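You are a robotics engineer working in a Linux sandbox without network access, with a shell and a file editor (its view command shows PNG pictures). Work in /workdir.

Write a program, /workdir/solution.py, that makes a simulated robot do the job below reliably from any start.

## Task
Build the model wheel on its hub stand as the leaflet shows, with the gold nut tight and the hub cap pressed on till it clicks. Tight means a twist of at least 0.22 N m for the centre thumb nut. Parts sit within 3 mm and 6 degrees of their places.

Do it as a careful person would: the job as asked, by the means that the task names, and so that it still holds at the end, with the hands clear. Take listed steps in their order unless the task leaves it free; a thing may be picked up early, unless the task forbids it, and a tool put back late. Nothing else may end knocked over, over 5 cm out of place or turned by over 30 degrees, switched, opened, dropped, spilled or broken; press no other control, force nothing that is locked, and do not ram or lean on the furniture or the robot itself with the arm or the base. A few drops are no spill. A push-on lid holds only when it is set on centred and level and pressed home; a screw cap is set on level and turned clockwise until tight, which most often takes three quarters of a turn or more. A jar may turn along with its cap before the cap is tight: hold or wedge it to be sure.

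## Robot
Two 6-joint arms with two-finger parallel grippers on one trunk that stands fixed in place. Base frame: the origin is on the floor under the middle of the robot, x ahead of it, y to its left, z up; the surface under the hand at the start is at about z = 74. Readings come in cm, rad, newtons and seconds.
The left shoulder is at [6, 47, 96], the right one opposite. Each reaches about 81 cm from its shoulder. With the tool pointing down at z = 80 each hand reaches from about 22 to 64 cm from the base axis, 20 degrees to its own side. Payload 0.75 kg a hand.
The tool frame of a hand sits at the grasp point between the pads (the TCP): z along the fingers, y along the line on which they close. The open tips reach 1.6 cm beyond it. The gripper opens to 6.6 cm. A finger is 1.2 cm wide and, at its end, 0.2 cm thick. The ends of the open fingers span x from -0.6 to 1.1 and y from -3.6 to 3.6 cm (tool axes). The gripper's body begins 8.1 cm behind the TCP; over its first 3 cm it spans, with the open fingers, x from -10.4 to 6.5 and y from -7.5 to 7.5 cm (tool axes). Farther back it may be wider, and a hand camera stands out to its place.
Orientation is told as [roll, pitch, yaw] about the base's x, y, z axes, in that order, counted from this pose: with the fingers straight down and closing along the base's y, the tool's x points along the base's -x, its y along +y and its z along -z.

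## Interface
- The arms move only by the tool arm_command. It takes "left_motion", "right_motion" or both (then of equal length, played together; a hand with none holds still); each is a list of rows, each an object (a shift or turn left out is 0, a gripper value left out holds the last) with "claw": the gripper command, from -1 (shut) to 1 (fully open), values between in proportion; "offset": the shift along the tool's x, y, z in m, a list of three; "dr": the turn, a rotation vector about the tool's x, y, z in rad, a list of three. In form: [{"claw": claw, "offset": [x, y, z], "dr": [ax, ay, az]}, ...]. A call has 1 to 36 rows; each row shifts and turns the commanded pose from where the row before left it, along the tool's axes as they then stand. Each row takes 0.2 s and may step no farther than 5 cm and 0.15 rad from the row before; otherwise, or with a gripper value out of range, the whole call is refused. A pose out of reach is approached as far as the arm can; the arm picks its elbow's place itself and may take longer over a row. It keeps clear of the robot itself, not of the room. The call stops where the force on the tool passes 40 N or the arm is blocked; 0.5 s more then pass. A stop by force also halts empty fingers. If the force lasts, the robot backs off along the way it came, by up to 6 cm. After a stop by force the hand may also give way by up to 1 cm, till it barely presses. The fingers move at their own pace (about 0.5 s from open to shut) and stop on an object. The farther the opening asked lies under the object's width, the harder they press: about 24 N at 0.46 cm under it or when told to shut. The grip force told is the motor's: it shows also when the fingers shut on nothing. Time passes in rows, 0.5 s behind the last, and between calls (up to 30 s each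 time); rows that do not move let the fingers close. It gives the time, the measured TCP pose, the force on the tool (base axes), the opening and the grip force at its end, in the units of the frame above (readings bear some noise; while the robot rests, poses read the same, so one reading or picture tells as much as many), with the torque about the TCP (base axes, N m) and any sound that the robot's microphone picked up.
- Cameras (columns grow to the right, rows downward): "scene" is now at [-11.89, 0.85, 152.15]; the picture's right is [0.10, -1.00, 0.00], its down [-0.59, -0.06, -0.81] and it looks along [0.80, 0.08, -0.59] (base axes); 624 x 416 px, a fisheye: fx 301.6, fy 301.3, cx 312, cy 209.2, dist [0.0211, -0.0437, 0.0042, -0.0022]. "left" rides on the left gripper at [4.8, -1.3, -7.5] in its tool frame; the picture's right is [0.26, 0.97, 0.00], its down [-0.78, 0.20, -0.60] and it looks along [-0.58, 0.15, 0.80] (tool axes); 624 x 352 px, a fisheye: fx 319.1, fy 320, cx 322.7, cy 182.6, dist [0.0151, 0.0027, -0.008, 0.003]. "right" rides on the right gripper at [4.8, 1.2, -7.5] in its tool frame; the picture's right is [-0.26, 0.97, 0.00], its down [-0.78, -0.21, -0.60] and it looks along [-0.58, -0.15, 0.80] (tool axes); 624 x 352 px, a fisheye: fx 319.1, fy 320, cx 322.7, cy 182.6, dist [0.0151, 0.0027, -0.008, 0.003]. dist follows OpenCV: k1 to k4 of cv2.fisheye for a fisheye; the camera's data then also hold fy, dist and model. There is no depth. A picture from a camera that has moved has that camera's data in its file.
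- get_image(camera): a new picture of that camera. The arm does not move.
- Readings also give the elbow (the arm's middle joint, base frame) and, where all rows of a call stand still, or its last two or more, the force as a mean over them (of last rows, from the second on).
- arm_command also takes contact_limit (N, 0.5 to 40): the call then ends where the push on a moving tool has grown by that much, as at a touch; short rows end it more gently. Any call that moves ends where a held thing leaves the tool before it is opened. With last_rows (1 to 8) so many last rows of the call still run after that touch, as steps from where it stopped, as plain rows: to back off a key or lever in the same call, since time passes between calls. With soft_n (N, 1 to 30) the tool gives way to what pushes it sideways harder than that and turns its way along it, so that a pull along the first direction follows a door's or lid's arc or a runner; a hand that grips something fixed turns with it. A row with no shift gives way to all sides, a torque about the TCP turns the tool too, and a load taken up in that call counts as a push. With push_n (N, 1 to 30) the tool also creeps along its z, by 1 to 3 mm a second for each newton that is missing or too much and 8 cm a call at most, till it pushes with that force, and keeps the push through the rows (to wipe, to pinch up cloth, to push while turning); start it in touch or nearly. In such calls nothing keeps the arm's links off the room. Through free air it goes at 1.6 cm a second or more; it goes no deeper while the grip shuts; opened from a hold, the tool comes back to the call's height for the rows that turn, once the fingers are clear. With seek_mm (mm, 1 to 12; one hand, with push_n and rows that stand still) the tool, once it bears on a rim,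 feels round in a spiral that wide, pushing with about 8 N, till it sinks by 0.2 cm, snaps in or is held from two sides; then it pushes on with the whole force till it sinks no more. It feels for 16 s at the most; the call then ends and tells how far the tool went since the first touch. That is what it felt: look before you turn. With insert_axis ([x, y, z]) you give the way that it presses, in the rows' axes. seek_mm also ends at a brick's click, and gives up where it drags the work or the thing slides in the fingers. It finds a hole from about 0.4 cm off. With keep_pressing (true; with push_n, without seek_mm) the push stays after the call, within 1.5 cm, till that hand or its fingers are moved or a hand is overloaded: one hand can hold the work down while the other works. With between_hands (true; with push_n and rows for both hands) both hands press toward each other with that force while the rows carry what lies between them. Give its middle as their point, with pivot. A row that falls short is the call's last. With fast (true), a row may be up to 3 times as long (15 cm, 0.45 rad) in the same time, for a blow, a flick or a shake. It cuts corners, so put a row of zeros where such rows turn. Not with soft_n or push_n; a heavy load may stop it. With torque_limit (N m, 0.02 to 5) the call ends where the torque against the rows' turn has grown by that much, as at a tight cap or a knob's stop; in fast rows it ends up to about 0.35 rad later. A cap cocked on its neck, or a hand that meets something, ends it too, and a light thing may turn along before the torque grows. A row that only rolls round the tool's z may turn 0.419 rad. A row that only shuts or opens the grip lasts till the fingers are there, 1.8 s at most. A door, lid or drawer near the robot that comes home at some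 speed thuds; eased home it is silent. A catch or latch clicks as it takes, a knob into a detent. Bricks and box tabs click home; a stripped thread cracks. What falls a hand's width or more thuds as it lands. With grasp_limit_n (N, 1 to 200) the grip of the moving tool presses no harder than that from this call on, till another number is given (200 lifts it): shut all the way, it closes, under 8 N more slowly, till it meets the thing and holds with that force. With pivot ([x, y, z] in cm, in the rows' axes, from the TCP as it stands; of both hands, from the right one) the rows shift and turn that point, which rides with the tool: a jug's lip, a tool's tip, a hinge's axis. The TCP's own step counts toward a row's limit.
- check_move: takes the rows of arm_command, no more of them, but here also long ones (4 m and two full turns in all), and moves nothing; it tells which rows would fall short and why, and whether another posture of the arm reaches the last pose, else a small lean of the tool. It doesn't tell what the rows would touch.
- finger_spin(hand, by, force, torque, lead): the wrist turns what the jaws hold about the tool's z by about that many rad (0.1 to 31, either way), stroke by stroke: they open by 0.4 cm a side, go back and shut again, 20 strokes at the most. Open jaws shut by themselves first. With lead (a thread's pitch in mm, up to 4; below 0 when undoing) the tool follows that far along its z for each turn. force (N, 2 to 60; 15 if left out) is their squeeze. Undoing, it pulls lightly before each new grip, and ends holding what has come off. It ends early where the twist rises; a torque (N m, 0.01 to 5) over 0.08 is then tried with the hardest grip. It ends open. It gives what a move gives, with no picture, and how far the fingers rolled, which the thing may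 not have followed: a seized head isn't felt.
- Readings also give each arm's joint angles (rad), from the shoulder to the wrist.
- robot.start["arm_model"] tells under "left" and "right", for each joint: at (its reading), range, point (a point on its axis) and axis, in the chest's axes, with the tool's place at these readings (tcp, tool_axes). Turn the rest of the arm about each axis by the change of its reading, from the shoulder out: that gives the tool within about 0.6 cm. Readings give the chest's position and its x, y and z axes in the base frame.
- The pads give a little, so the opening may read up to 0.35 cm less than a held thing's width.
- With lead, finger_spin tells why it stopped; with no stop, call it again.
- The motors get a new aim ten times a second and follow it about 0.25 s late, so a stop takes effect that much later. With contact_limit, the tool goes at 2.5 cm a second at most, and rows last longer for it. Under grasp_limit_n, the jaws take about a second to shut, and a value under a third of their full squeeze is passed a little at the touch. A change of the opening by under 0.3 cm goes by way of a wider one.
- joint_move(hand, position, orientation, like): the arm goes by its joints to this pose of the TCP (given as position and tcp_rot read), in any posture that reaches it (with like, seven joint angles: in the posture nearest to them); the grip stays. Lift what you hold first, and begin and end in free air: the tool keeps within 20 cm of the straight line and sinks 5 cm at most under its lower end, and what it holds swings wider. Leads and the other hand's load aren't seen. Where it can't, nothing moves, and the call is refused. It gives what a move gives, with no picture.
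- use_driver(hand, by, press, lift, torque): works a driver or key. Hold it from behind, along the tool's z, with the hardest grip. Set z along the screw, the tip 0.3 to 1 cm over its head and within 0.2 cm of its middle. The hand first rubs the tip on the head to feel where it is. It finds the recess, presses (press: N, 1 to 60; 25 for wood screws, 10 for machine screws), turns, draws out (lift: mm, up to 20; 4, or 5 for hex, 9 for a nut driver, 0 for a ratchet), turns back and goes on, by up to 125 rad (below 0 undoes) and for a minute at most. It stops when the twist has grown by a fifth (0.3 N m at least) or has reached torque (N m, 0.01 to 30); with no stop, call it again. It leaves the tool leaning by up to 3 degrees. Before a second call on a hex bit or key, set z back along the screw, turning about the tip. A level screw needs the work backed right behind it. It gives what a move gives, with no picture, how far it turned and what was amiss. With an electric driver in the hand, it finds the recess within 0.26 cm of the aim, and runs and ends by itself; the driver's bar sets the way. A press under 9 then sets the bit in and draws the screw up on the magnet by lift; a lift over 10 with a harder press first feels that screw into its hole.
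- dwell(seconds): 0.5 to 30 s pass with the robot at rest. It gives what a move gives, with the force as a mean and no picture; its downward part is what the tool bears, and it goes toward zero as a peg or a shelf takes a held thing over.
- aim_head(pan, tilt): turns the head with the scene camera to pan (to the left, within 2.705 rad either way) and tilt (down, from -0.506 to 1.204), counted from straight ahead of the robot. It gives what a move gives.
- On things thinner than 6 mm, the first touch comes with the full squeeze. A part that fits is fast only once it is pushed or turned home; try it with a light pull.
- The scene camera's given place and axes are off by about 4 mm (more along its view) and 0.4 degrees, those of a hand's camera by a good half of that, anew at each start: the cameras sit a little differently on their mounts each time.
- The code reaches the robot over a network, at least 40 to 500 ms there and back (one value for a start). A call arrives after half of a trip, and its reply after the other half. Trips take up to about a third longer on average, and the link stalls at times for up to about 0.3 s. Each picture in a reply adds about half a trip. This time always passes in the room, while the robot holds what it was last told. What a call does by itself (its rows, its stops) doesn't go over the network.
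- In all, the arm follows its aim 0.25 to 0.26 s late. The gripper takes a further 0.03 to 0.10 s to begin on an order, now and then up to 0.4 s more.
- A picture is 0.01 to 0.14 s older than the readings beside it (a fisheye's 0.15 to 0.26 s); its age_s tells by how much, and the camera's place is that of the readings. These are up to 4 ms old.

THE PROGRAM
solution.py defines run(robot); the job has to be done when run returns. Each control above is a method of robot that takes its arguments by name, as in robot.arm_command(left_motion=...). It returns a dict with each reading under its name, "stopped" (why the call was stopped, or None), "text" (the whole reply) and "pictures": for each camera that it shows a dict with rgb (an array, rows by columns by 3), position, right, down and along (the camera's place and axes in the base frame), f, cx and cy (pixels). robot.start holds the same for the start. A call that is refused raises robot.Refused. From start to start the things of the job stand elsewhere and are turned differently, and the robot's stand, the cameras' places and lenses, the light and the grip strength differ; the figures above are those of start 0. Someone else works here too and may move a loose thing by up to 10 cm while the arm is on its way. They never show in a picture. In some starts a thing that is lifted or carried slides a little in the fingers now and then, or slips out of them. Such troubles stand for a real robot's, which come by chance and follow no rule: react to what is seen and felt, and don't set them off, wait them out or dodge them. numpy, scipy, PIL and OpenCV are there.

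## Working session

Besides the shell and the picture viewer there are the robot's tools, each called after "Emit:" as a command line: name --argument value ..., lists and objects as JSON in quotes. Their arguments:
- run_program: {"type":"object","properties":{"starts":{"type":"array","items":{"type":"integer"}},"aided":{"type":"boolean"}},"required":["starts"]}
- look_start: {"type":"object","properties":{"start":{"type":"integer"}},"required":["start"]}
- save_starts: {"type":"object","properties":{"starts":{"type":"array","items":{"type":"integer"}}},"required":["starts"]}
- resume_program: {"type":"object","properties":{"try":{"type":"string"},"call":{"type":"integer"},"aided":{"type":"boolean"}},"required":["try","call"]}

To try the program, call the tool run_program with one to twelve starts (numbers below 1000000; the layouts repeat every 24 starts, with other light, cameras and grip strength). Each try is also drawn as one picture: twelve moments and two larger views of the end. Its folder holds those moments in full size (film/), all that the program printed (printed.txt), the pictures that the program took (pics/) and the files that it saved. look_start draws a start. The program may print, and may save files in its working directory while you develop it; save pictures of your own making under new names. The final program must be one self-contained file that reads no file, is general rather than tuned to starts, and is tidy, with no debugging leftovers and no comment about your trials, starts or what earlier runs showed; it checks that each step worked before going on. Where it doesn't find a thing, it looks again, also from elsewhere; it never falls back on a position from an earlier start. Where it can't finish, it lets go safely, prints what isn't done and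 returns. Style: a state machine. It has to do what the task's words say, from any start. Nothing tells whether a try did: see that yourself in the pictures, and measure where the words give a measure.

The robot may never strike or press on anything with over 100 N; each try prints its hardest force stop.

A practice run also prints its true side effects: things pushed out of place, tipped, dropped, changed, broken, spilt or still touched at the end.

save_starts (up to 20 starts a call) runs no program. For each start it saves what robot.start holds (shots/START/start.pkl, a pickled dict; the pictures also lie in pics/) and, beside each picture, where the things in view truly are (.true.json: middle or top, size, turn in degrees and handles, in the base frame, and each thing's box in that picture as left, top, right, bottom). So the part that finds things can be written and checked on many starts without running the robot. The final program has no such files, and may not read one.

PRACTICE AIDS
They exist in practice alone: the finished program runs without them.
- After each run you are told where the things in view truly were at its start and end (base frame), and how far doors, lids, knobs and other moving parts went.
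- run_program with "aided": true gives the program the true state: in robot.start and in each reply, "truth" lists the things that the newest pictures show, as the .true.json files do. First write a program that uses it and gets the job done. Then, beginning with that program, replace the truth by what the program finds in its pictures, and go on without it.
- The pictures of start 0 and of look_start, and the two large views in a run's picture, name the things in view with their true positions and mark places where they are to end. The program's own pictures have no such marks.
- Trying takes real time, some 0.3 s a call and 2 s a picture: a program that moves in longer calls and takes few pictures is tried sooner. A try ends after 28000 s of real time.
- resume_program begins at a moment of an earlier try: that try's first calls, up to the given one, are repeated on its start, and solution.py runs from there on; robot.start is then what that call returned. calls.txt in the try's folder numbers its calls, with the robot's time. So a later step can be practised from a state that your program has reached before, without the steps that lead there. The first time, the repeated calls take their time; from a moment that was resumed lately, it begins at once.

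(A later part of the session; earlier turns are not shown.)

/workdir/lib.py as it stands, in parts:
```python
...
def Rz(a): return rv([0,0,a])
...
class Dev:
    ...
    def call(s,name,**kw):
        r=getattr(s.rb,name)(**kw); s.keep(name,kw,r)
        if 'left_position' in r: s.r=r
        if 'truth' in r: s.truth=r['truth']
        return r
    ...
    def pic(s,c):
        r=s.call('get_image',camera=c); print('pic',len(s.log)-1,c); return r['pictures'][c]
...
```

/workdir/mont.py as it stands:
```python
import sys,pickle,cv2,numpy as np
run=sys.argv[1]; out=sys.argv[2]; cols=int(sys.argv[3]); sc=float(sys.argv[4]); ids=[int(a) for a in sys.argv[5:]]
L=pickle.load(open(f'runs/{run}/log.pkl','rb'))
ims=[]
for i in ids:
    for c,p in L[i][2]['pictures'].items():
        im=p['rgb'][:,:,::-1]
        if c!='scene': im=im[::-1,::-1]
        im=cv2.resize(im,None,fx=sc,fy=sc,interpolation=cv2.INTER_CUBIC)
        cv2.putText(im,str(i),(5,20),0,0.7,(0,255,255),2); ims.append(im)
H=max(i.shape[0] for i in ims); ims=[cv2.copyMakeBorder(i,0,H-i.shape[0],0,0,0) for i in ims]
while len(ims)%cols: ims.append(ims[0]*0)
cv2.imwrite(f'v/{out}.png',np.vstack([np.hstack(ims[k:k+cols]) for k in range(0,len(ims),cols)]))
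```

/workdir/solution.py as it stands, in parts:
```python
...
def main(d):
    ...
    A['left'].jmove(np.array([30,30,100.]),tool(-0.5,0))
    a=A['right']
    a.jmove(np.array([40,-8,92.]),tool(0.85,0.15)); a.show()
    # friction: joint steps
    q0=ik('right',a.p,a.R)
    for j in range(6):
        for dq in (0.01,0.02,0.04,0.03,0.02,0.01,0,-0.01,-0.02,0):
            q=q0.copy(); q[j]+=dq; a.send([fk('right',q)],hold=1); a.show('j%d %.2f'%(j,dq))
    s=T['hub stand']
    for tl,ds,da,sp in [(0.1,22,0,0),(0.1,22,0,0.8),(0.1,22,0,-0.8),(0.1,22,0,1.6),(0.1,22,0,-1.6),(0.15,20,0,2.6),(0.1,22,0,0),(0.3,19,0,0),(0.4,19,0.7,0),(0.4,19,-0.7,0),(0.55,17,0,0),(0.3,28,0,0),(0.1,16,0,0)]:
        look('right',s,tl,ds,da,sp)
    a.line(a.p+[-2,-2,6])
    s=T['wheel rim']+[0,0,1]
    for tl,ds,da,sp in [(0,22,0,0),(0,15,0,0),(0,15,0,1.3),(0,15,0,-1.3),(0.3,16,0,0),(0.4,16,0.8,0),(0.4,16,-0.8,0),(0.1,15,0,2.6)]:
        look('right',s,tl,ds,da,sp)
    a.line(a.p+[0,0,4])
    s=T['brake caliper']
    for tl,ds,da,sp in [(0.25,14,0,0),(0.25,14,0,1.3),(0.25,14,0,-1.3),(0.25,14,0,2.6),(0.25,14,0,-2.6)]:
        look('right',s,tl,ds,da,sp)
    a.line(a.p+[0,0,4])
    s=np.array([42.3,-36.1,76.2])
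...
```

```bash
cd /workdir; sed -n 1,62p runs/006_start8/printed.txt | cut -c1-200 | sed -e 's/ right \[[^]]*\]//' -e 's/ w 6.6//' ; python3 - <<'EOF'
import pickle
L=pickle.load(open('runs/006_start8/log.pkl','rb'))
last=None
for i,(n,k,r) in enumerate(L):
    t=[t for t in r.get('truth',[]) if 'rim' in t['name']]
    if t and t[0]['centre']!=last: last=t[0]['centre']; print(i,last,t[0]['yaw'],t[0]['tilt'])
print([i for i,(n,k,r) in enumerate(L) if n=='get_image'])
EOF
```

```text
 err [-0.13 -0.19  0.17] dq mrad [ 1 -8  6 -3  4  7] F [-4.4, -6.1, 0.4] [-0.1, 0.18, -0.03] 3.8
j0 0.01 err [ 0.01 -0.21  0.17] dq mrad [-1 -5  3 -5  4  4] F [-5.7, -6.6, -1.3] [0.11, -0.09, -0.02] 4.8
j0 0.02 err [-0.   -0.16  0.17] dq mrad [ 0 -5  3 -5  3  6] F [-5.5, -6.8, -1.1] [0.14, 0.0, -0.03] 5.7
j0 0.04 err [-0.04 -0.12  0.19] dq mrad [ 1 -6  3 -4  3  4] F [-2.3, -2.4, 0.3] [-0.06, 0.15, 0.0] 6.7
j0 0.03 err [-0.18  0.05  0.18] dq mrad [ 4 -4  1 -3  3  1] F [-3.8, -4.7, 0.4] [-0.03, 0.08, 0.02] 7.7
j0 0.02 err [-0.14 -0.02  0.16] dq mrad [ 4 -5  3 -5  2  2] F [-3.0, -2.8, 1.4] [-0.05, 0.08, -0.01] 8.7
j0 0.01 err [-0.16  0.04  0.17] dq mrad [ 5 -4  1 -6  3  3] F [-5.6, -6.0, -0.2] [0.11, -0.04, -0.04] 9.7
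j0 0.00 err [-0.17  0.05  0.15] dq mrad [ 5 -4  1 -5  3  2] F [-4.1, -6.1, 0.1] [0.04, 0.01, -0.03] 10.7
j0 -0.01 err [-0.13  0.01  0.19] dq mrad [ 4 -4  1 -5  4  1] F [-5.6, -5.5, -0.5] [0.13, -0.02, 0.0] 11.6
j0 -0.02 err [-0.02 -0.07  0.19] dq mrad [ 0 -3 -2 -2  7 -2] F [-3.8, -3.6, 0.8] [0.04, 0.03, 0.01] 12.6
j0 0.00 err [-0.02 -0.05  0.2 ] dq mrad [ 1 -2 -3 -3  8  4] F [-4.0, -4.8, 0.7] [0.09, -0.01, -0.03] 13.6
j1 0.01 err [ 0.01 -0.06  0.27] dq mrad [ 0 -5 -1 -2  5  3] F [-5.8, -5.8, -0.5] [0.1, -0.12, 0.03] 14.6
j1 0.02 err [-0.   -0.01  0.32] dq mrad [ 1 -4 -4 -2  7  4] F [-3.3, -5.3, 1.1] [-0.01, -0.08, 0.04] 15.6
j1 0.04 err [0.03 0.01 0.48] dq mrad [ 1 -7 -4 -2  6  3] F [-1.5, -2.8, 1.7] [-0.1, 0.14, 0.07] 16.6
j1 0.03 err [-0.01 -0.02  0.07] dq mrad [ 1  3 -9 -2 12  4] F [-5.0, -6.2, -1.2] [0.22, -0.06, -0.04] 17.5
j1 0.02 err [ 0.09  0.01 -0.45] dq mrad [ 0 12 -6 -2  2  3] F [5.6, 5.8, 0.3] [-0.07, 0.11, 0.0] 18.5
j1 0.01 err [ 0.02 -0.02 -0.94] dq mrad [ 0 22 -6  0  3  3] F [3.7, 5.0, -2.6] [0.06, -0.16, 0.0] 19.5
j1 0.00 err [-0.02 -0.04 -1.16] dq mrad [ 0 26 -5  0  4  2] F [3.7, 3.5, -2.2] [0.12, -0.03, 0.0] 20.5
j1 -0.01 err [-0.04 -0.05 -1.06] dq mrad [ 0 25 -8  0  9  2] F [5.0, 6.6, -1.1] [-0.12, 0.13, -0.01] 21.4
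j1 -0.02 err [ 0.02  0.01 -0.99] dq mrad [ 0 23 -8  0  5  2] F [6.0, 8.6, -1.0] [-0.15, 0.04, 0.01] 22.4
j1 0.00 err [0.07 0.06 0.05] dq mrad [ 0  3 -6  0  4  2] F [-0.2, 0.0, 0.0] [0.1, 0.02, -0.01] 23.4
j2 0.01 err [ 0.09 -0.    0.07] dq mrad [ 0  2 -6 -3  5  3] F [3.4, 4.6, 1.3] [-0.09, 0.17, -0.04] 24.4
j2 0.02 err [0.19 0.14 0.22] dq mrad [  1   3 -12  -5   4   4] F [2.2, 1.7, 0.4] [0.0, -0.1, 0.03] 25.4
j2 0.04 err [0.09 0.02 0.02] dq mrad [ 1  2 -5 -4  2  4] F [4.5, 3.6, 2.4] [-0.11, 0.1, 0.0] 26.4
j2 0.03 err [-0.04 -0.11 -0.17] dq mrad [ 1  5 -2 -5  8  5] F [-3.7, -4.2, -1.8] [0.15, -0.15, 0.02] 27.4
j2 0.02 err [-0.11 -0.13 -0.16] dq mrad [0 2 2 0 5 2] F [-3.8, -4.5, -1.0] [0.01, -0.1, -0.02] 28.3
j2 0.01 err [-0.1  -0.18 -0.23] dq mrad [ 0  4  0 -2  9  3] F [-4.3, -3.7, -1.0] [-0.04, 0.18, -0.01] 29.3
j2 0.00 err [-0.07 -0.19 -0.2 ] dq mrad [ 0  2  3 -3  5  1] F [-4.1, -4.1, -1.8] [0.1, 0.05, 0.02] 30.3
j2 -0.01 err [-0.09 -0.13 -0.09] dq mrad [ 1  2 -1 -3  9  4] F [-3.8, -4.5, -1.4] [0.05, -0.15, 0.0] 31.4
j2 -0.02 err [-0.11 -0.23 -0.29] dq mrad [ 0  3  4 -5  6  4] F [-1.6, -2.6, -2.0] [-0.09, 0.18, 0.0] 32.4
j2 0.00 err [0.13 0.1  0.2 ] dq mrad [  0   3 -11  -3   6   3] F [2.0, 2.4, 1.4] [0.04, -0.19, 0.02] 33.3
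j3 0.01 err [ 0.19 -0.06  0.11] dq mrad [-1  3 -9 -8  8  3] F [2.6, 2.6, 1.6] [-0.09, 0.0, -0.03] 34.3
j3 0.02 err [0.07 0.03 0.07] dq mrad [ 0  2 -5 -2  3  0] F [2.0, 3.1, 1.2] [-0.15, 0.0, 0.0] 35.3
j3 0.04 err [ 0.15 -0.04 -0.01] dq mrad [ 0  3 -6 -9  4  4] F [3.9, 3.7, 1.8] [-0.2, 0.08, 0.06] 36.3
j3 0.03 err [ 0.    0.07 -0.01] dq mrad [ 0  3 -5  1  3  4] F [0.2, -0.8, -0.1] [0.15, -0.03, -0.04] 37.3
j3 0.02 err [-0.03  0.1  -0.03] dq mrad [ 1  3 -5  3  3  4] F [4.1, 3.5, 0.9] [-0.06, 0.12, 0.0] 38.2
j3 0.01 err [ 0.04 -0.   -0.01] dq mrad [ 0  2 -4  0  3 -2] F [0.2, -0.2, 0.3] [0.04, 0.07, 0.02] 39.2
j3 0.00 err [ 0.04  0.03 -0.03] dq mrad [ 0  3 -5 -2  3 -1] F [-0.1, -1.0, 0.7] [0.02, 0.08, 0.0] 40.2
j3 -0.01 err [ 0.    0.03 -0.05] dq mrad [ 0  3 -3  1  2 -1] F [-0.6, -1.4, -0.1] [0.02, 0.06, -0.03] 41.2
j3 -0.02 err [-0.03  0.08 -0.03] dq mrad [ 0  3 -4  4  3  0] F [1.2, 1.8, 0.4] [0.0, 0.11, -0.03] 42.2
j3 0.00 err [ 0.11 -0.08 -0.09] dq mrad [ 1  3 -1 -9  1  1] F [4.0, 5.1, 1.6] [-0.17, 0.06, 0.03] 43.2
j4 0.01 err [ 0.03 -0.02 -0.09] dq mrad [ 0  4 -3 -2  4  1] F [-1.7, -2.0, -1.7] [0.07, -0.18, 0.03] 44.1
j4 0.02 err [ 0.09  0.1  -0.11] dq mrad [ 1  3 -1 -2 -6  2] F [3.4, 3.6, 0.4] [0.03, 0.02, -0.02] 45.1
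j4 0.04 err [ 0.06  0.02 -0.13] dq mrad [ 0  3 -1 -2 -2  1] F [-0.8, -1.2, -1.6] [0.16, -0.09, 0.03] 46.1
j4 0.03 err [-0.08 -0.14 -0.14] dq mrad [ 0  2  0 -2  8  1] F [-1.2, -2.5, -0.4] [-0.09, 0.03, -0.01] 47.1
j4 0.02 err [-0.06 -0.14 -0.15] dq mrad [ 0  3 -1 -3  8  1] F [-0.8, -1.7, -0.2] [-0.08, 0.17, -0.01] 48.1
j4 0.01 err [-0.13 -0.17 -0.14] dq mrad [ 0  2 -1 -2 11  1] F [-3.4, -4.3, 0.3] [-0.14, -0.01, 0.03] 49.0
j4 0.00 err [-0.06 -0.13 -0.07] dq mrad [ 0  2 -3 -3 10  2] F [-2.3, -3.5, 0.1] [-0.1, 0.19, -0.03] 50.0
j4 -0.01 err [-0.1  -0.17 -0.05] dq mrad [ 0  3 -5 -2 16  1] F [-3.3, -3.7, -0.8] [-0.17, 0.03, 0.01] 51.0
j4 -0.02 err [-0.07 -0.17 -0.03] dq mrad [ 0  3 -5 -2 15  1] F [-3.4, -4.7, -0.4] [-0.1, 0.15, 0.0] 52.0
j4 0.00 err [-0.03 -0.07 -0.03] dq mrad [ 0  2 -4 -2  8  1] F [-1.5, -0.9, 0.2] [-0.1, 0.04, 0.02] 53.1
j5 0.01 err [0.07 0.05 0.  ] dq mrad [ 1  3 -5 -3  2 -1] F [3.8, 3.1, 1.9] [-0.1, 0.12, 0.02] 54.1
j5 0.02 err [0.08 0.03 0.  ] dq mrad [ 0  3 -4 -3  2 -4] F [-0.3, 0.0, -0.9] [0.18, -0.03, -0.03] 55.1
j5 0.04 err [-0.   -0.07 -0.05] dq mrad [ 0  2 -2 -3  5  1] F [-0.8, -0.3, 0.3] [-0.14, 0.04, 0.02] 56.1
j5 0.03 err [-0.   -0.07 -0.04] dq mrad [ 0  2 -2 -3  5  6] F [-3.3, -3.1, -1.3] [0.14, -0.12, -0.01] 57.1
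j5 0.02 err [ 0.01 -0.03 -0.04] dq mrad [ 0  2 -3 -3  5 -2] F [-3.1, -2.5, -1.0] [0.18, -0.09, -0.02] 58.1
j5 0.01 err [-0.01 -0.06 -0.04] dq mrad [ 0  2 -2 -2  5  3] F [-2.7, -3.5, -1.2] [0.18, -0.05, 0.0] 59.0
j5 0.00 err [0.05 0.02 0.  ] dq mrad [ 0  3 -5 -2  4  6] F [0.3, 2.0, 0.6] [-0.12, -0.01, 0.01] 60.0
j5 -0.01 err [ 0.05  0.02 -0.01] dq mrad [ 0  3 -5 -3  4  6] F [-0.3, -0.2, 0.0] [0.17, -0.11, -0.03] 61.0
j5 -0.02 err [ 0.05  0.02 -0.01] dq mrad [ 0  3 -5 -3  4  4] F [0.6, 0.3, -1.0] [0.12, -0.1, -0.01] 62.0
j5 0.00 err [ 0.08 -0.02 -0.01] dq mrad [ 1  4 -7 -5  7  3] F [-1.5, -2.7, -0.2] [0.14, -0.02, -0.03] 63.0
look err [-0.04 -0.04  0.2 ] dq mrad [ 1 -2 -4 -3  8 -4] F [-5.7, -9.7, -2.1] [0.1, -0.11, 0.02] 64.3
0 [53.5, -19.5, 77.0] -166.0 0
119 [46.4, -27.8, 77.0] -171.0 0
121 [40.9, -29.8, 77.0] -146.0 0
123 [36.0, -35.7, 77.0] -75.0 0
125 [40.7, -30.8, 77.0] -89.0 0
126 [40.8, -30.8, 77.0] -89.0 0
127 [47.1, -33.0, 77.0] -145.0 0
129 [44.8, -30.6, 77.0] -157.0 0
[64, 66, 68, 70, 72, 74, 76, 78, 80, 82, 84, 86, 88, 91, 93, 95, 97, 99, 101, 103, 105, 108, 110, 112, 114, 117, 120, 122, 124, 126, 128, 130, 133, 135, 137, 139, 141]
```

```bash
cd /workdir; python3 mont.py 006_start8 a 3 1.0 64 66 68 70 72 74 78 80 82 84 86 88;  python3 mont.py 006_start8 b 2 1.5 91 93 95 97 99 101
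```

```text
(no output)
```

View /workdir/v/a.png

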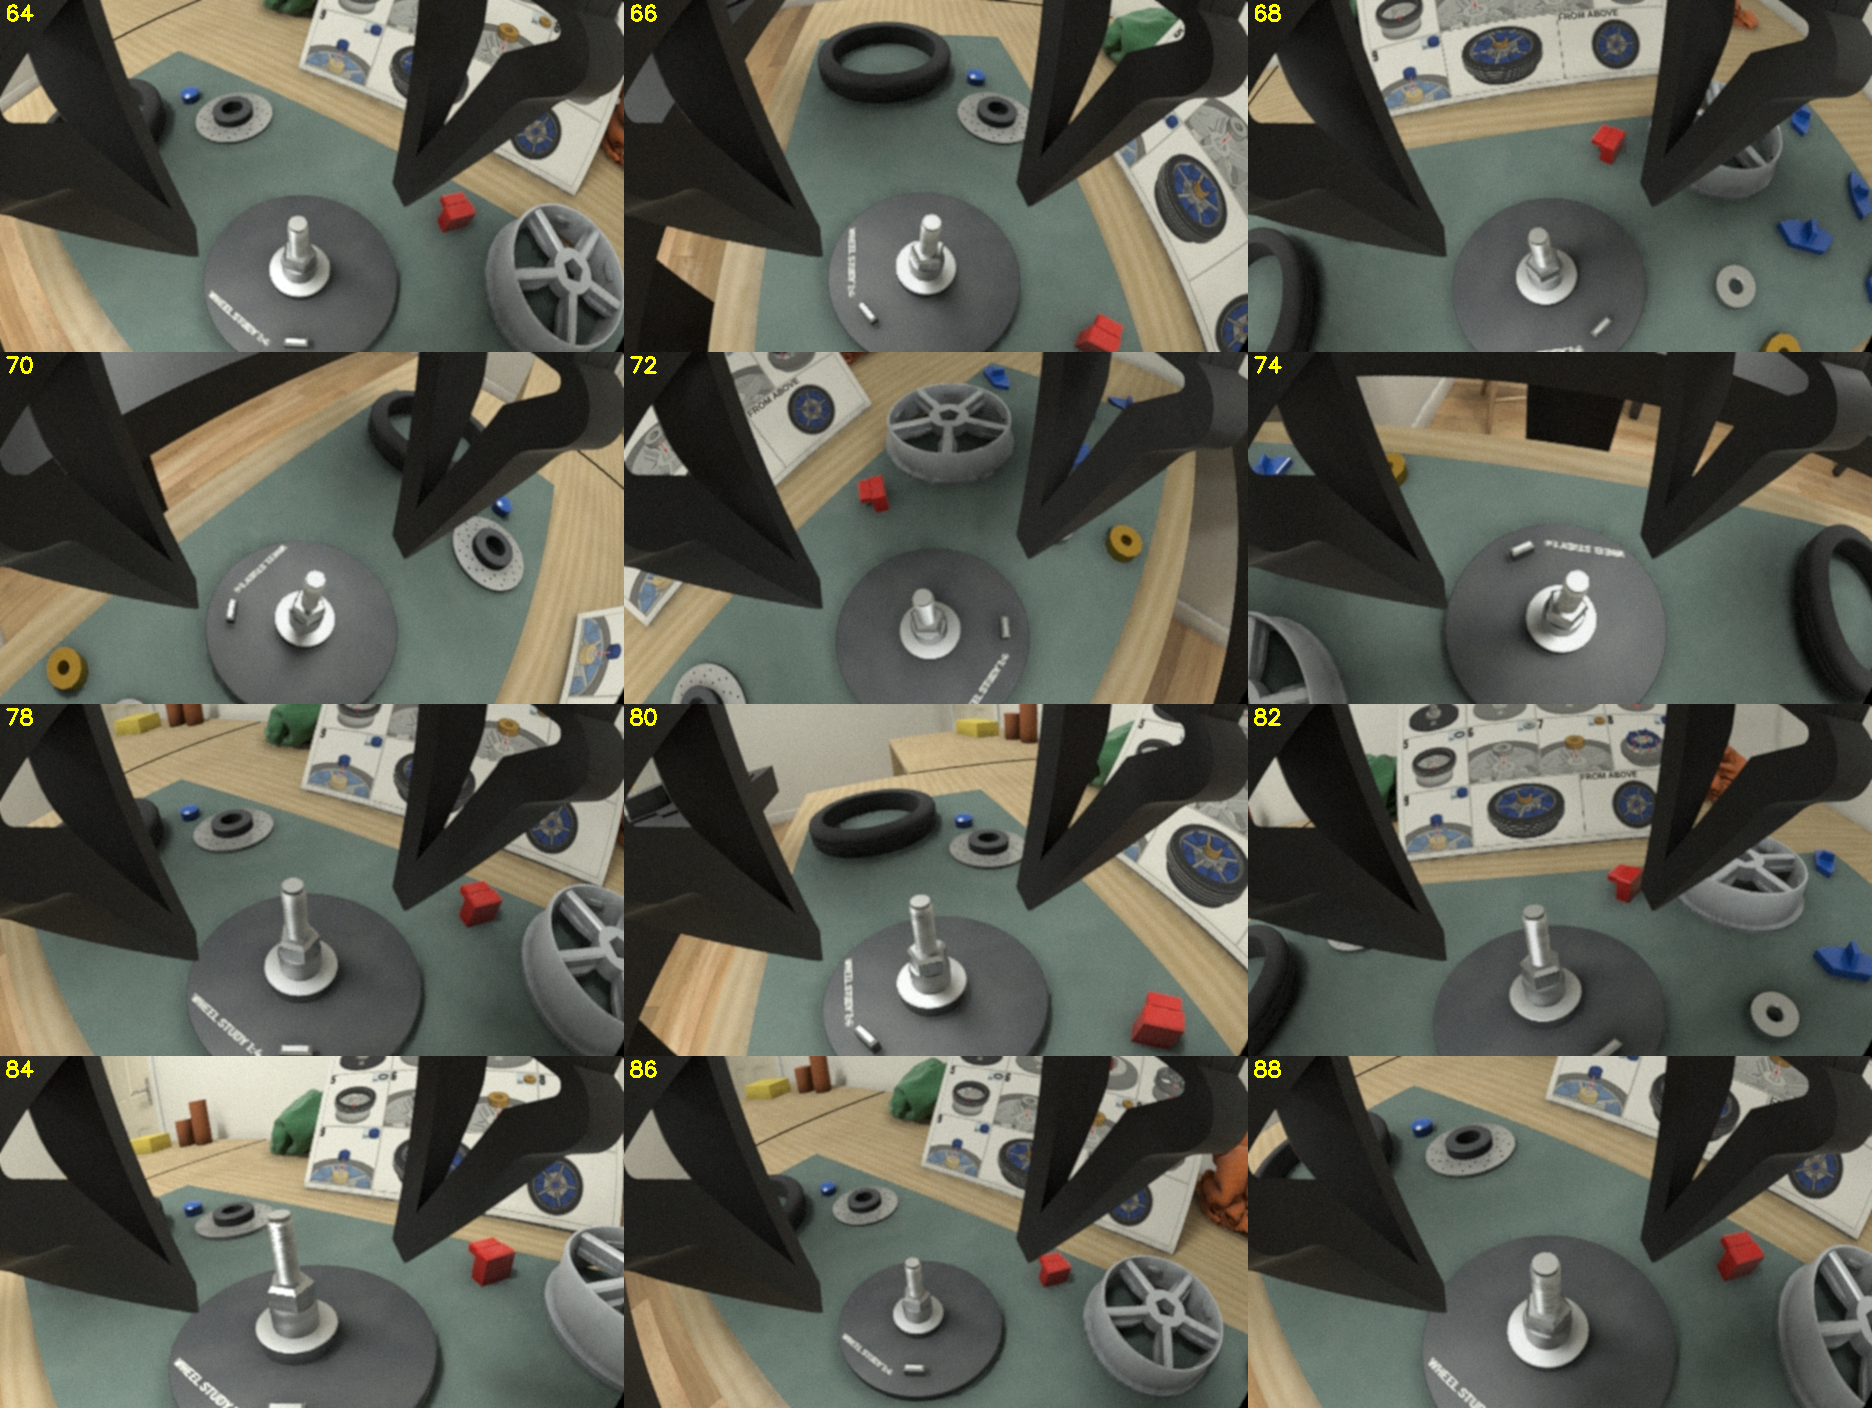

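View /workdir/v/b.png

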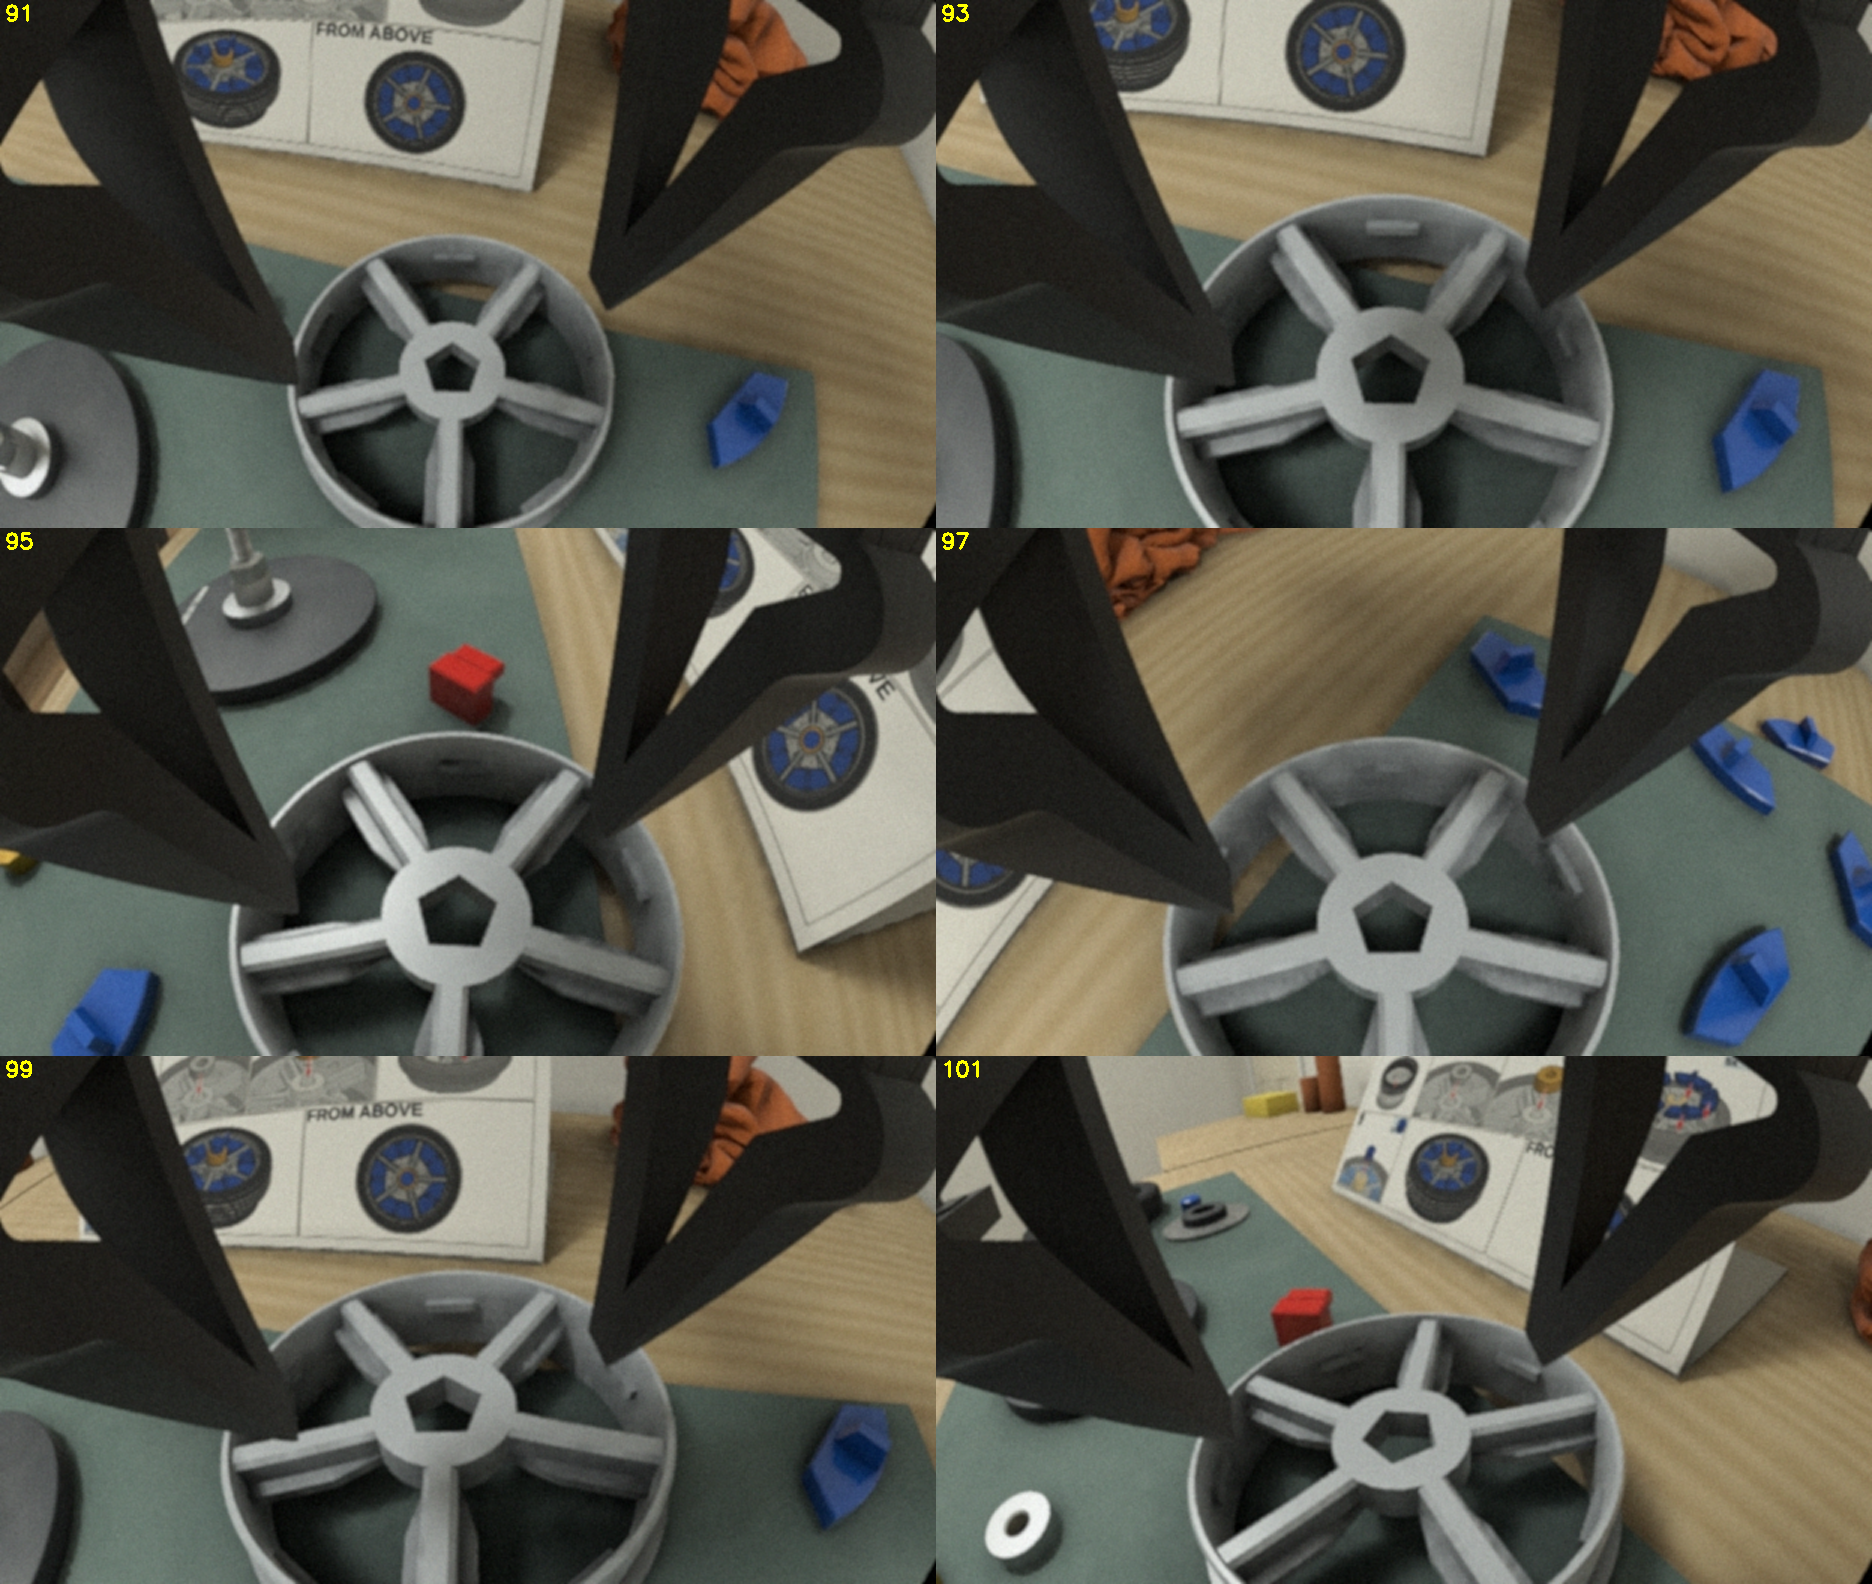

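```bash
cd /workdir; cat > vis.py <<'EOF'
import numpy as np, cv2, pickle
from lib import rv,Rz,Ry,Rx,lg
def T4(R=np.eye(3),p=(0,0,0)):
    T=np.eye(4); T[:3,:3]=R; T[:3,3]=p; return T
def inv(T): return T4(T[:3,:3].T,-T[:3,:3].T@T[:3,3])
def app(T,P): return np.asarray(P)@T[:3,:3].T+T[:3,3]
def unit(v): return v/np.maximum(np.linalg.norm(v,axis=-1,keepdims=True),1e-12)
class View:
    def __init__(s,pic):
        s.rgb=pic['rgb']; s.H,s.W=s.rgb.shape[:2]
        R=np.array([pic['right'],pic['down'],pic['along']]).T; U,_,V=np.linalg.svd(R)
        s.read=T4(U@V,pic['position']); s.T=s.read.copy()
        s.f=np.array([pic['f'],pic['fy']]); s.c=np.array([pic['cx'],pic['cy']]); s.k=np.array(pic['dist'])
        s.img=cv2.GaussianBlur(s.rgb.astype(np.float32),(0,0),0.8)
        s.lg=np.sqrt(s.img+8)*2
    def proj(s,P):
        r=np.maximum(np.hypot(P[...,0],P[...,1]),1e-9); th=np.arctan2(r,P[...,2]); t2=np.minimum(th,1.35)**2; k=s.k
        d=th*(1+t2*(k[0]+t2*(k[1]+t2*(k[2]+t2*k[3]))))
        return P[...,:2]*(d/r)[...,None]*s.f+s.c
    def pix(s,P): return s.proj(app(inv(s.T),P))
    def ray(s,uv):
        x=(np.asarray(uv,float)-s.c)/s.f; d=np.maximum(np.linalg.norm(x,axis=-1),1e-9); th=d.copy(); k=s.k
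        for _ in range(8):
            t2=np.minimum(th,1.35)**2; th=d/(1+t2*(k[0]+t2*(k[1]+t2*(k[2]+t2*k[3]))))
        return np.concatenate([x*(np.sin(th)/d)[...,None],np.cos(th)[...,None]],-1)
def ngon(r,n,a0=0):
    a=a0+np.arange(n)*2*np.pi/n; return r*np.c_[np.cos(a),np.sin(a)]
class Mesh:
    def __init__(s): s.tri=[]; s.E=[]
    def loft(s,rings,closed=False,step=0.3,skip=(),solid=True):
        """rings: (n,3) arrays, anticlockwise from above, going up the outside"""
        V=np.array(rings,float); m,n=V.shape[:2]
        A=V if closed else V[:-1]; B=np.roll(V,-1,0) if closed else V[1:]
        A1,B1=np.roll(A,-1,1),np.roll(B,-1,1)
        N=unit(np.cross(B1-A,B-A1))
        if solid: s.tri+=[np.stack([A,A1,B1],2).reshape(-1,3,3),np.stack([A,B1,B],2).reshape(-1,3,3)]
        if closed: below,above=np.roll(N,1,0),N
        else:
            caps=[]
            for ring,sg in ((V[0],-1),(V[-1],1)):
                c=ring.mean(0); nn=sg*unit(np.cross(ring-c,np.roll(ring,-1,0)-c).sum(0)); caps.append(np.tile(nn,(1,n,1)))
                if solid: s.tri.append(np.stack([ring,np.roll(ring,-1,0),np.tile(c,(n,1))],1))
            below,above=np.concatenate([caps[0],N]),np.concatenate([N,caps[1]])
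        keep=[i for i in range(m) if i not in skip]
        s.edges(V[keep],np.roll(V,-1,1)[keep],below[keep],above[keep],step)
        s.edges(A,B,np.roll(N,1,1),N,step)
        return s
    def edges(s,A,B,N1,N2,step):
        A,B,N1,N2=[x.reshape(-1,3) for x in (A,B,N1,N2)]
        L=np.linalg.norm(B-A,axis=1); cnt=np.maximum(1,np.round(L/step)).astype(int) if not hasattr(s,'fix') else np.full(len(L),s.fix)
        i=np.repeat(np.arange(len(L)),cnt); t=(np.arange(len(i))-np.repeat(np.cumsum(cnt)-cnt,cnt)+.5)/cnt[i]
        s.E.append(np.stack([A[i]+(B-A)[i]*t[:,None],unit(B-A)[i],N1[i],N2[i]],1))
    def lathe(s,prof,n=48,closed=False,**k):
        g=ngon(1/np.cos(np.pi/n),n)
        return s.loft([np.c_[g*r,np.full(n,z)] for r,z in prof],closed,**k)
    def prism(s,poly,z0,z1,T=np.eye(4),top=None,**k):
        top=poly if top is None else top
        return s.loft([app(T,np.c_[p,np.full(len(p),z)]) for p,z in ((poly,z0),(top,z1))],**k)
    def done(s):
        s.tri=np.concatenate(s.tri); E=np.concatenate(s.E); s.P,s.D,s.N1,s.N2=[E[:,i] for i in range(4)]
        s.crease=(s.N1*s.N2).sum(1)<0.8; s.rad=np.linalg.norm(s.tri.reshape(-1,3),axis=1).max(); return s
    def facing(s,C):
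        v=C-s.P; f1=(v*s.N1).sum(1)>0; f2=(v*s.N2).sum(1)>0
        return np.nonzero((f1!=f2)|(s.crease&f1&f2))[0]
    def hides(s,C,P,gap=0.15):
        d=P-C; L=np.linalg.norm(d,axis=1); d=d/L[:,None]; out=np.zeros(len(P),bool)
        near=np.nonzero(np.linalg.norm(np.cross(d,C),axis=1)<s.rad)[0]
        if not len(near): return out
        a,b,c=(s.tri-C).transpose(1,0,2); n=np.cross(b-a,c-a); k=(n*a).sum(1); sg=np.sign(k)[:,None]
        d=d[near].astype(np.float32); f=lambda x:d@(x*sg).T.astype(np.float32)
        hit=(f(np.cross(a,b))>0)&(f(np.cross(b,c))>0)&(f(np.cross(c,a))>0)&(np.abs(k)<f(n)*(L[near]-gap)[:,None])
        out[near]=hit.any(1); return out
def box(x0,x1,y0,y1): return np.array([[x0,y0],[x1,y0],[x1,y1],[x0,y1]],float)
def visible(v,bodies,k,mask=None,cell=3):
    m,T=bodies[k]; C=v.T[:3,3]; i=m.facing(app(inv(T),C)); P=app(T,m.P[i]); uv=v.pix(P)
    ok=(uv[:,0]>3)&(uv[:,1]>3)&(uv[:,0]<v.W-4)&(uv[:,1]<v.H-4)
    if mask is not None: ok[ok]=~mask[uv[ok,1].round().astype(int),uv[ok,0].round().astype(int)]
    i,P,uv=i[ok],P[ok],uv[ok]
    for m2,T2 in bodies.values():
        I=inv(T2); ok=~m2.hides(app(I,C),app(I,P)); i,P,uv=i[ok],P[ok],uv[ok]
    _,u=np.unique((uv//cell)@[1,1000],return_index=True)
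    i,P,uv=i[u],P[u],uv[u]
    t=unit(v.pix(P+0.01*m.D[i]@T[:3,:3].T)-uv)
    return i,uv,np.c_[-t[:,1],t[:,0]]
def search(v,uv,n,rng):
    s=np.arange(-rng-1,rng+1.01,0.5); t=np.c_[n[:,1],-n[:,0]]
    prof=0
    for o in (-1.5,0,1.5):
        X=(uv[:,None]+n[:,None]*s[None,:,None]+o*t[:,None]).astype(np.float32)
        prof=prof+cv2.remap(v.lg,X[...,0],X[...,1],cv2.INTER_LINEAR,borderMode=cv2.BORDER_REPLICATE)/3
    g=np.linalg.norm(prof[:,2:]-prof[:,:-2],axis=2); s=s[1:-1]
    pk=np.zeros_like(g); pk[:,1:-1]=np.where((g[:,1:-1]>=g[:,2:])&(g[:,1:-1]>g[:,:-2]),g[:,1:-1],0)
    sc=np.where(pk>0.35,np.sqrt(pk),0)*np.exp(-0.5*(s/(0.6*rng))**2); j=np.clip(sc.argmax(1),1,len(s)-2); r=np.arange(len(j))
    a,b,c=g[r,j-1],g[r,j],g[r,j+1]; off=s[j]+0.5*np.clip(0.5*(a-c)/np.minimum(a-2*b+c,-1e-6),-1,1)
    return off,np.where(sc[r,j]>0,np.minimum(b/1.5,1),0)
def draw(v,bodies,sc=2,mask=None,flip=True,crop=None):
    im=cv2.resize(v.rgb[:,:,::-1],None,fx=sc,fy=sc,interpolation=cv2.INTER_CUBIC)
    for k in bodies:
        _,uv,_=visible(v,bodies,k,mask,cell=2)
        for p in (uv+.5)*sc-.5: cv2.circle(im,(int(p[0]*16),int(p[1]*16)),12,(0,255,255),-1,shift=4)
    if crop is not None:
        x,y,w,h=crop; im=cv2.getRectSubPix(im,(w*sc,h*sc),(x*sc,y*sc))
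    return im[::-1,::-1].copy() if flip else im
def sheet(ims,cols,name):
    ims=list(ims)
    while len(ims)%cols: ims.append(ims[0]*0)
    cv2.imwrite(f'/workdir/v/{name}.png',np.vstack([np.hstack(ims[k:k+cols]) for k in range(0,len(ims),cols)]))
EOF
cat > geo.py <<'EOF'
from vis import *
G=dict(sb=1.0,fr=2.0,fz=2.2,ar=1.2,az=3.8,pr=1.2,pz=5.0,pa=0.0,tr=0.6,tz=8.4,tabr=5.3,taba=-0.7,tabw=0.7,tabt=0.2,tabz=1.9,
 dz=0.4,dhr=2.25,dhole=1.22,dtop=1.6,
 tin=7.2,rb=7.1,rbi=6.9,rh=2.0,rp=1.2,rs=0.35,rsz=3.6,rhz=3.6,rtop=3.6,rfz=0.3,rpa=0.0,shole=0.65,sr=1.8,sz=0.9,nr=1.78,nz=1.3,nhole=0.6,cr=1.25,cz=1.3,mx=15.5,my=41.)
def M():
    m=Mesh(); m.fix=2; return m
def build(G):
    g=type('g',(),G); B={}
    m=M().lathe([(7.5,0),(7.5,g.sb)],64).lathe([(g.fr,g.sb),(g.fr,g.fz)],32,skip=[0]).lathe([(g.ar,g.fz),(g.ar,g.az)],24,skip=[1])
    m.fix=4; m.prism(ngon(g.pr,5,g.pa),g.az,g.pz,skip=[0]).lathe([(g.tr,g.pz),(g.tr,g.tz)],16,skip=[0])
    m.prism(box(g.tabr-g.tabt,g.tabr+g.tabt,-g.tabw,g.tabw),g.sb,g.tabz,T4(Rz(g.taba)))
    B['hub stand']=m.done()
    B['brake disc']=M().lathe([(g.dhole,0),(4.6,0),(4.6,g.dz),(g.dhr,g.dz),(g.dhr,g.dtop),(g.dhole,g.dtop)],48,True).done()
    B['model tyre']=M().lathe([(g.tin,0),(8.7,0),(9.2,0.8),(9.2,2.6),(8.7,3.4),(g.tin,3.4)],64,True).done()
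    m=M().lathe([(g.rbi,0),(7.6,0),(7.6,g.rfz),(g.rb,g.rfz),(g.rb,g.rtop),(g.rbi,g.rtop)],64,True)
    m.lathe([(g.rh,2.2),(g.rh,g.rhz)],32,skip=[0]); m.fix=12
    for k in range(5): m.prism(box(g.rh,g.rbi,-g.rs,g.rs),2.6,g.rsz,T4(Rz(g.rpa+k*2*np.pi/5)),skip=[0])
    p=np.c_[ngon(g.rp,5,g.rpa+np.pi),np.full(5,g.rhz+0.001)]; up=np.tile([0,0,1.],(5,1)); m.fix=5; m.edges(p,np.roll(p,1,0),up,-up,0.3)
    B['wheel rim']=m.done()
    B['spacer collar']=M().lathe([(g.shole,0),(g.sr,0),(g.sr,g.sz),(g.shole,g.sz)],24,True).done()
    B['centre thumb nut']=M().lathe([(g.nhole,0),(g.nr-.03,0),(g.nr-.03,g.nz),(g.nhole,g.nz)],24,True).done()
    B['hub cap']=M().lathe([(g.cr,0),(g.cr,g.cz),(0.7,1.5),(0.05,1.58)],24).done()
    m=M(); m.fix=100; B['wheel board']=m.prism(box(-g.my,g.my,-g.mx,g.mx),0,1.2,skip=[0]).done()
    return B
def place(B,truth):
    out={}
    for t in truth:
        if t['name'] in B and t['tilt']==0: out[t['name']]=(B[t['name']],T4(Rz(np.radians(t['yaw'])),t['centre'][:2]+[t['foot_top_z'][0]]))
    return out
EOF
cat > t1.py <<'EOF'
from geo import *
L=pickle.load(open('runs/006_start8/log.pkl','rb'))
B=place(build(G),L[0][2]['truth'])
sheet([draw(View(L[i][2]['pictures']['right']),B,1.5) for i in (64,66,72,74,86,93)],2,'a')
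EOF
python3 t1.py
```

```text
(no output)
```

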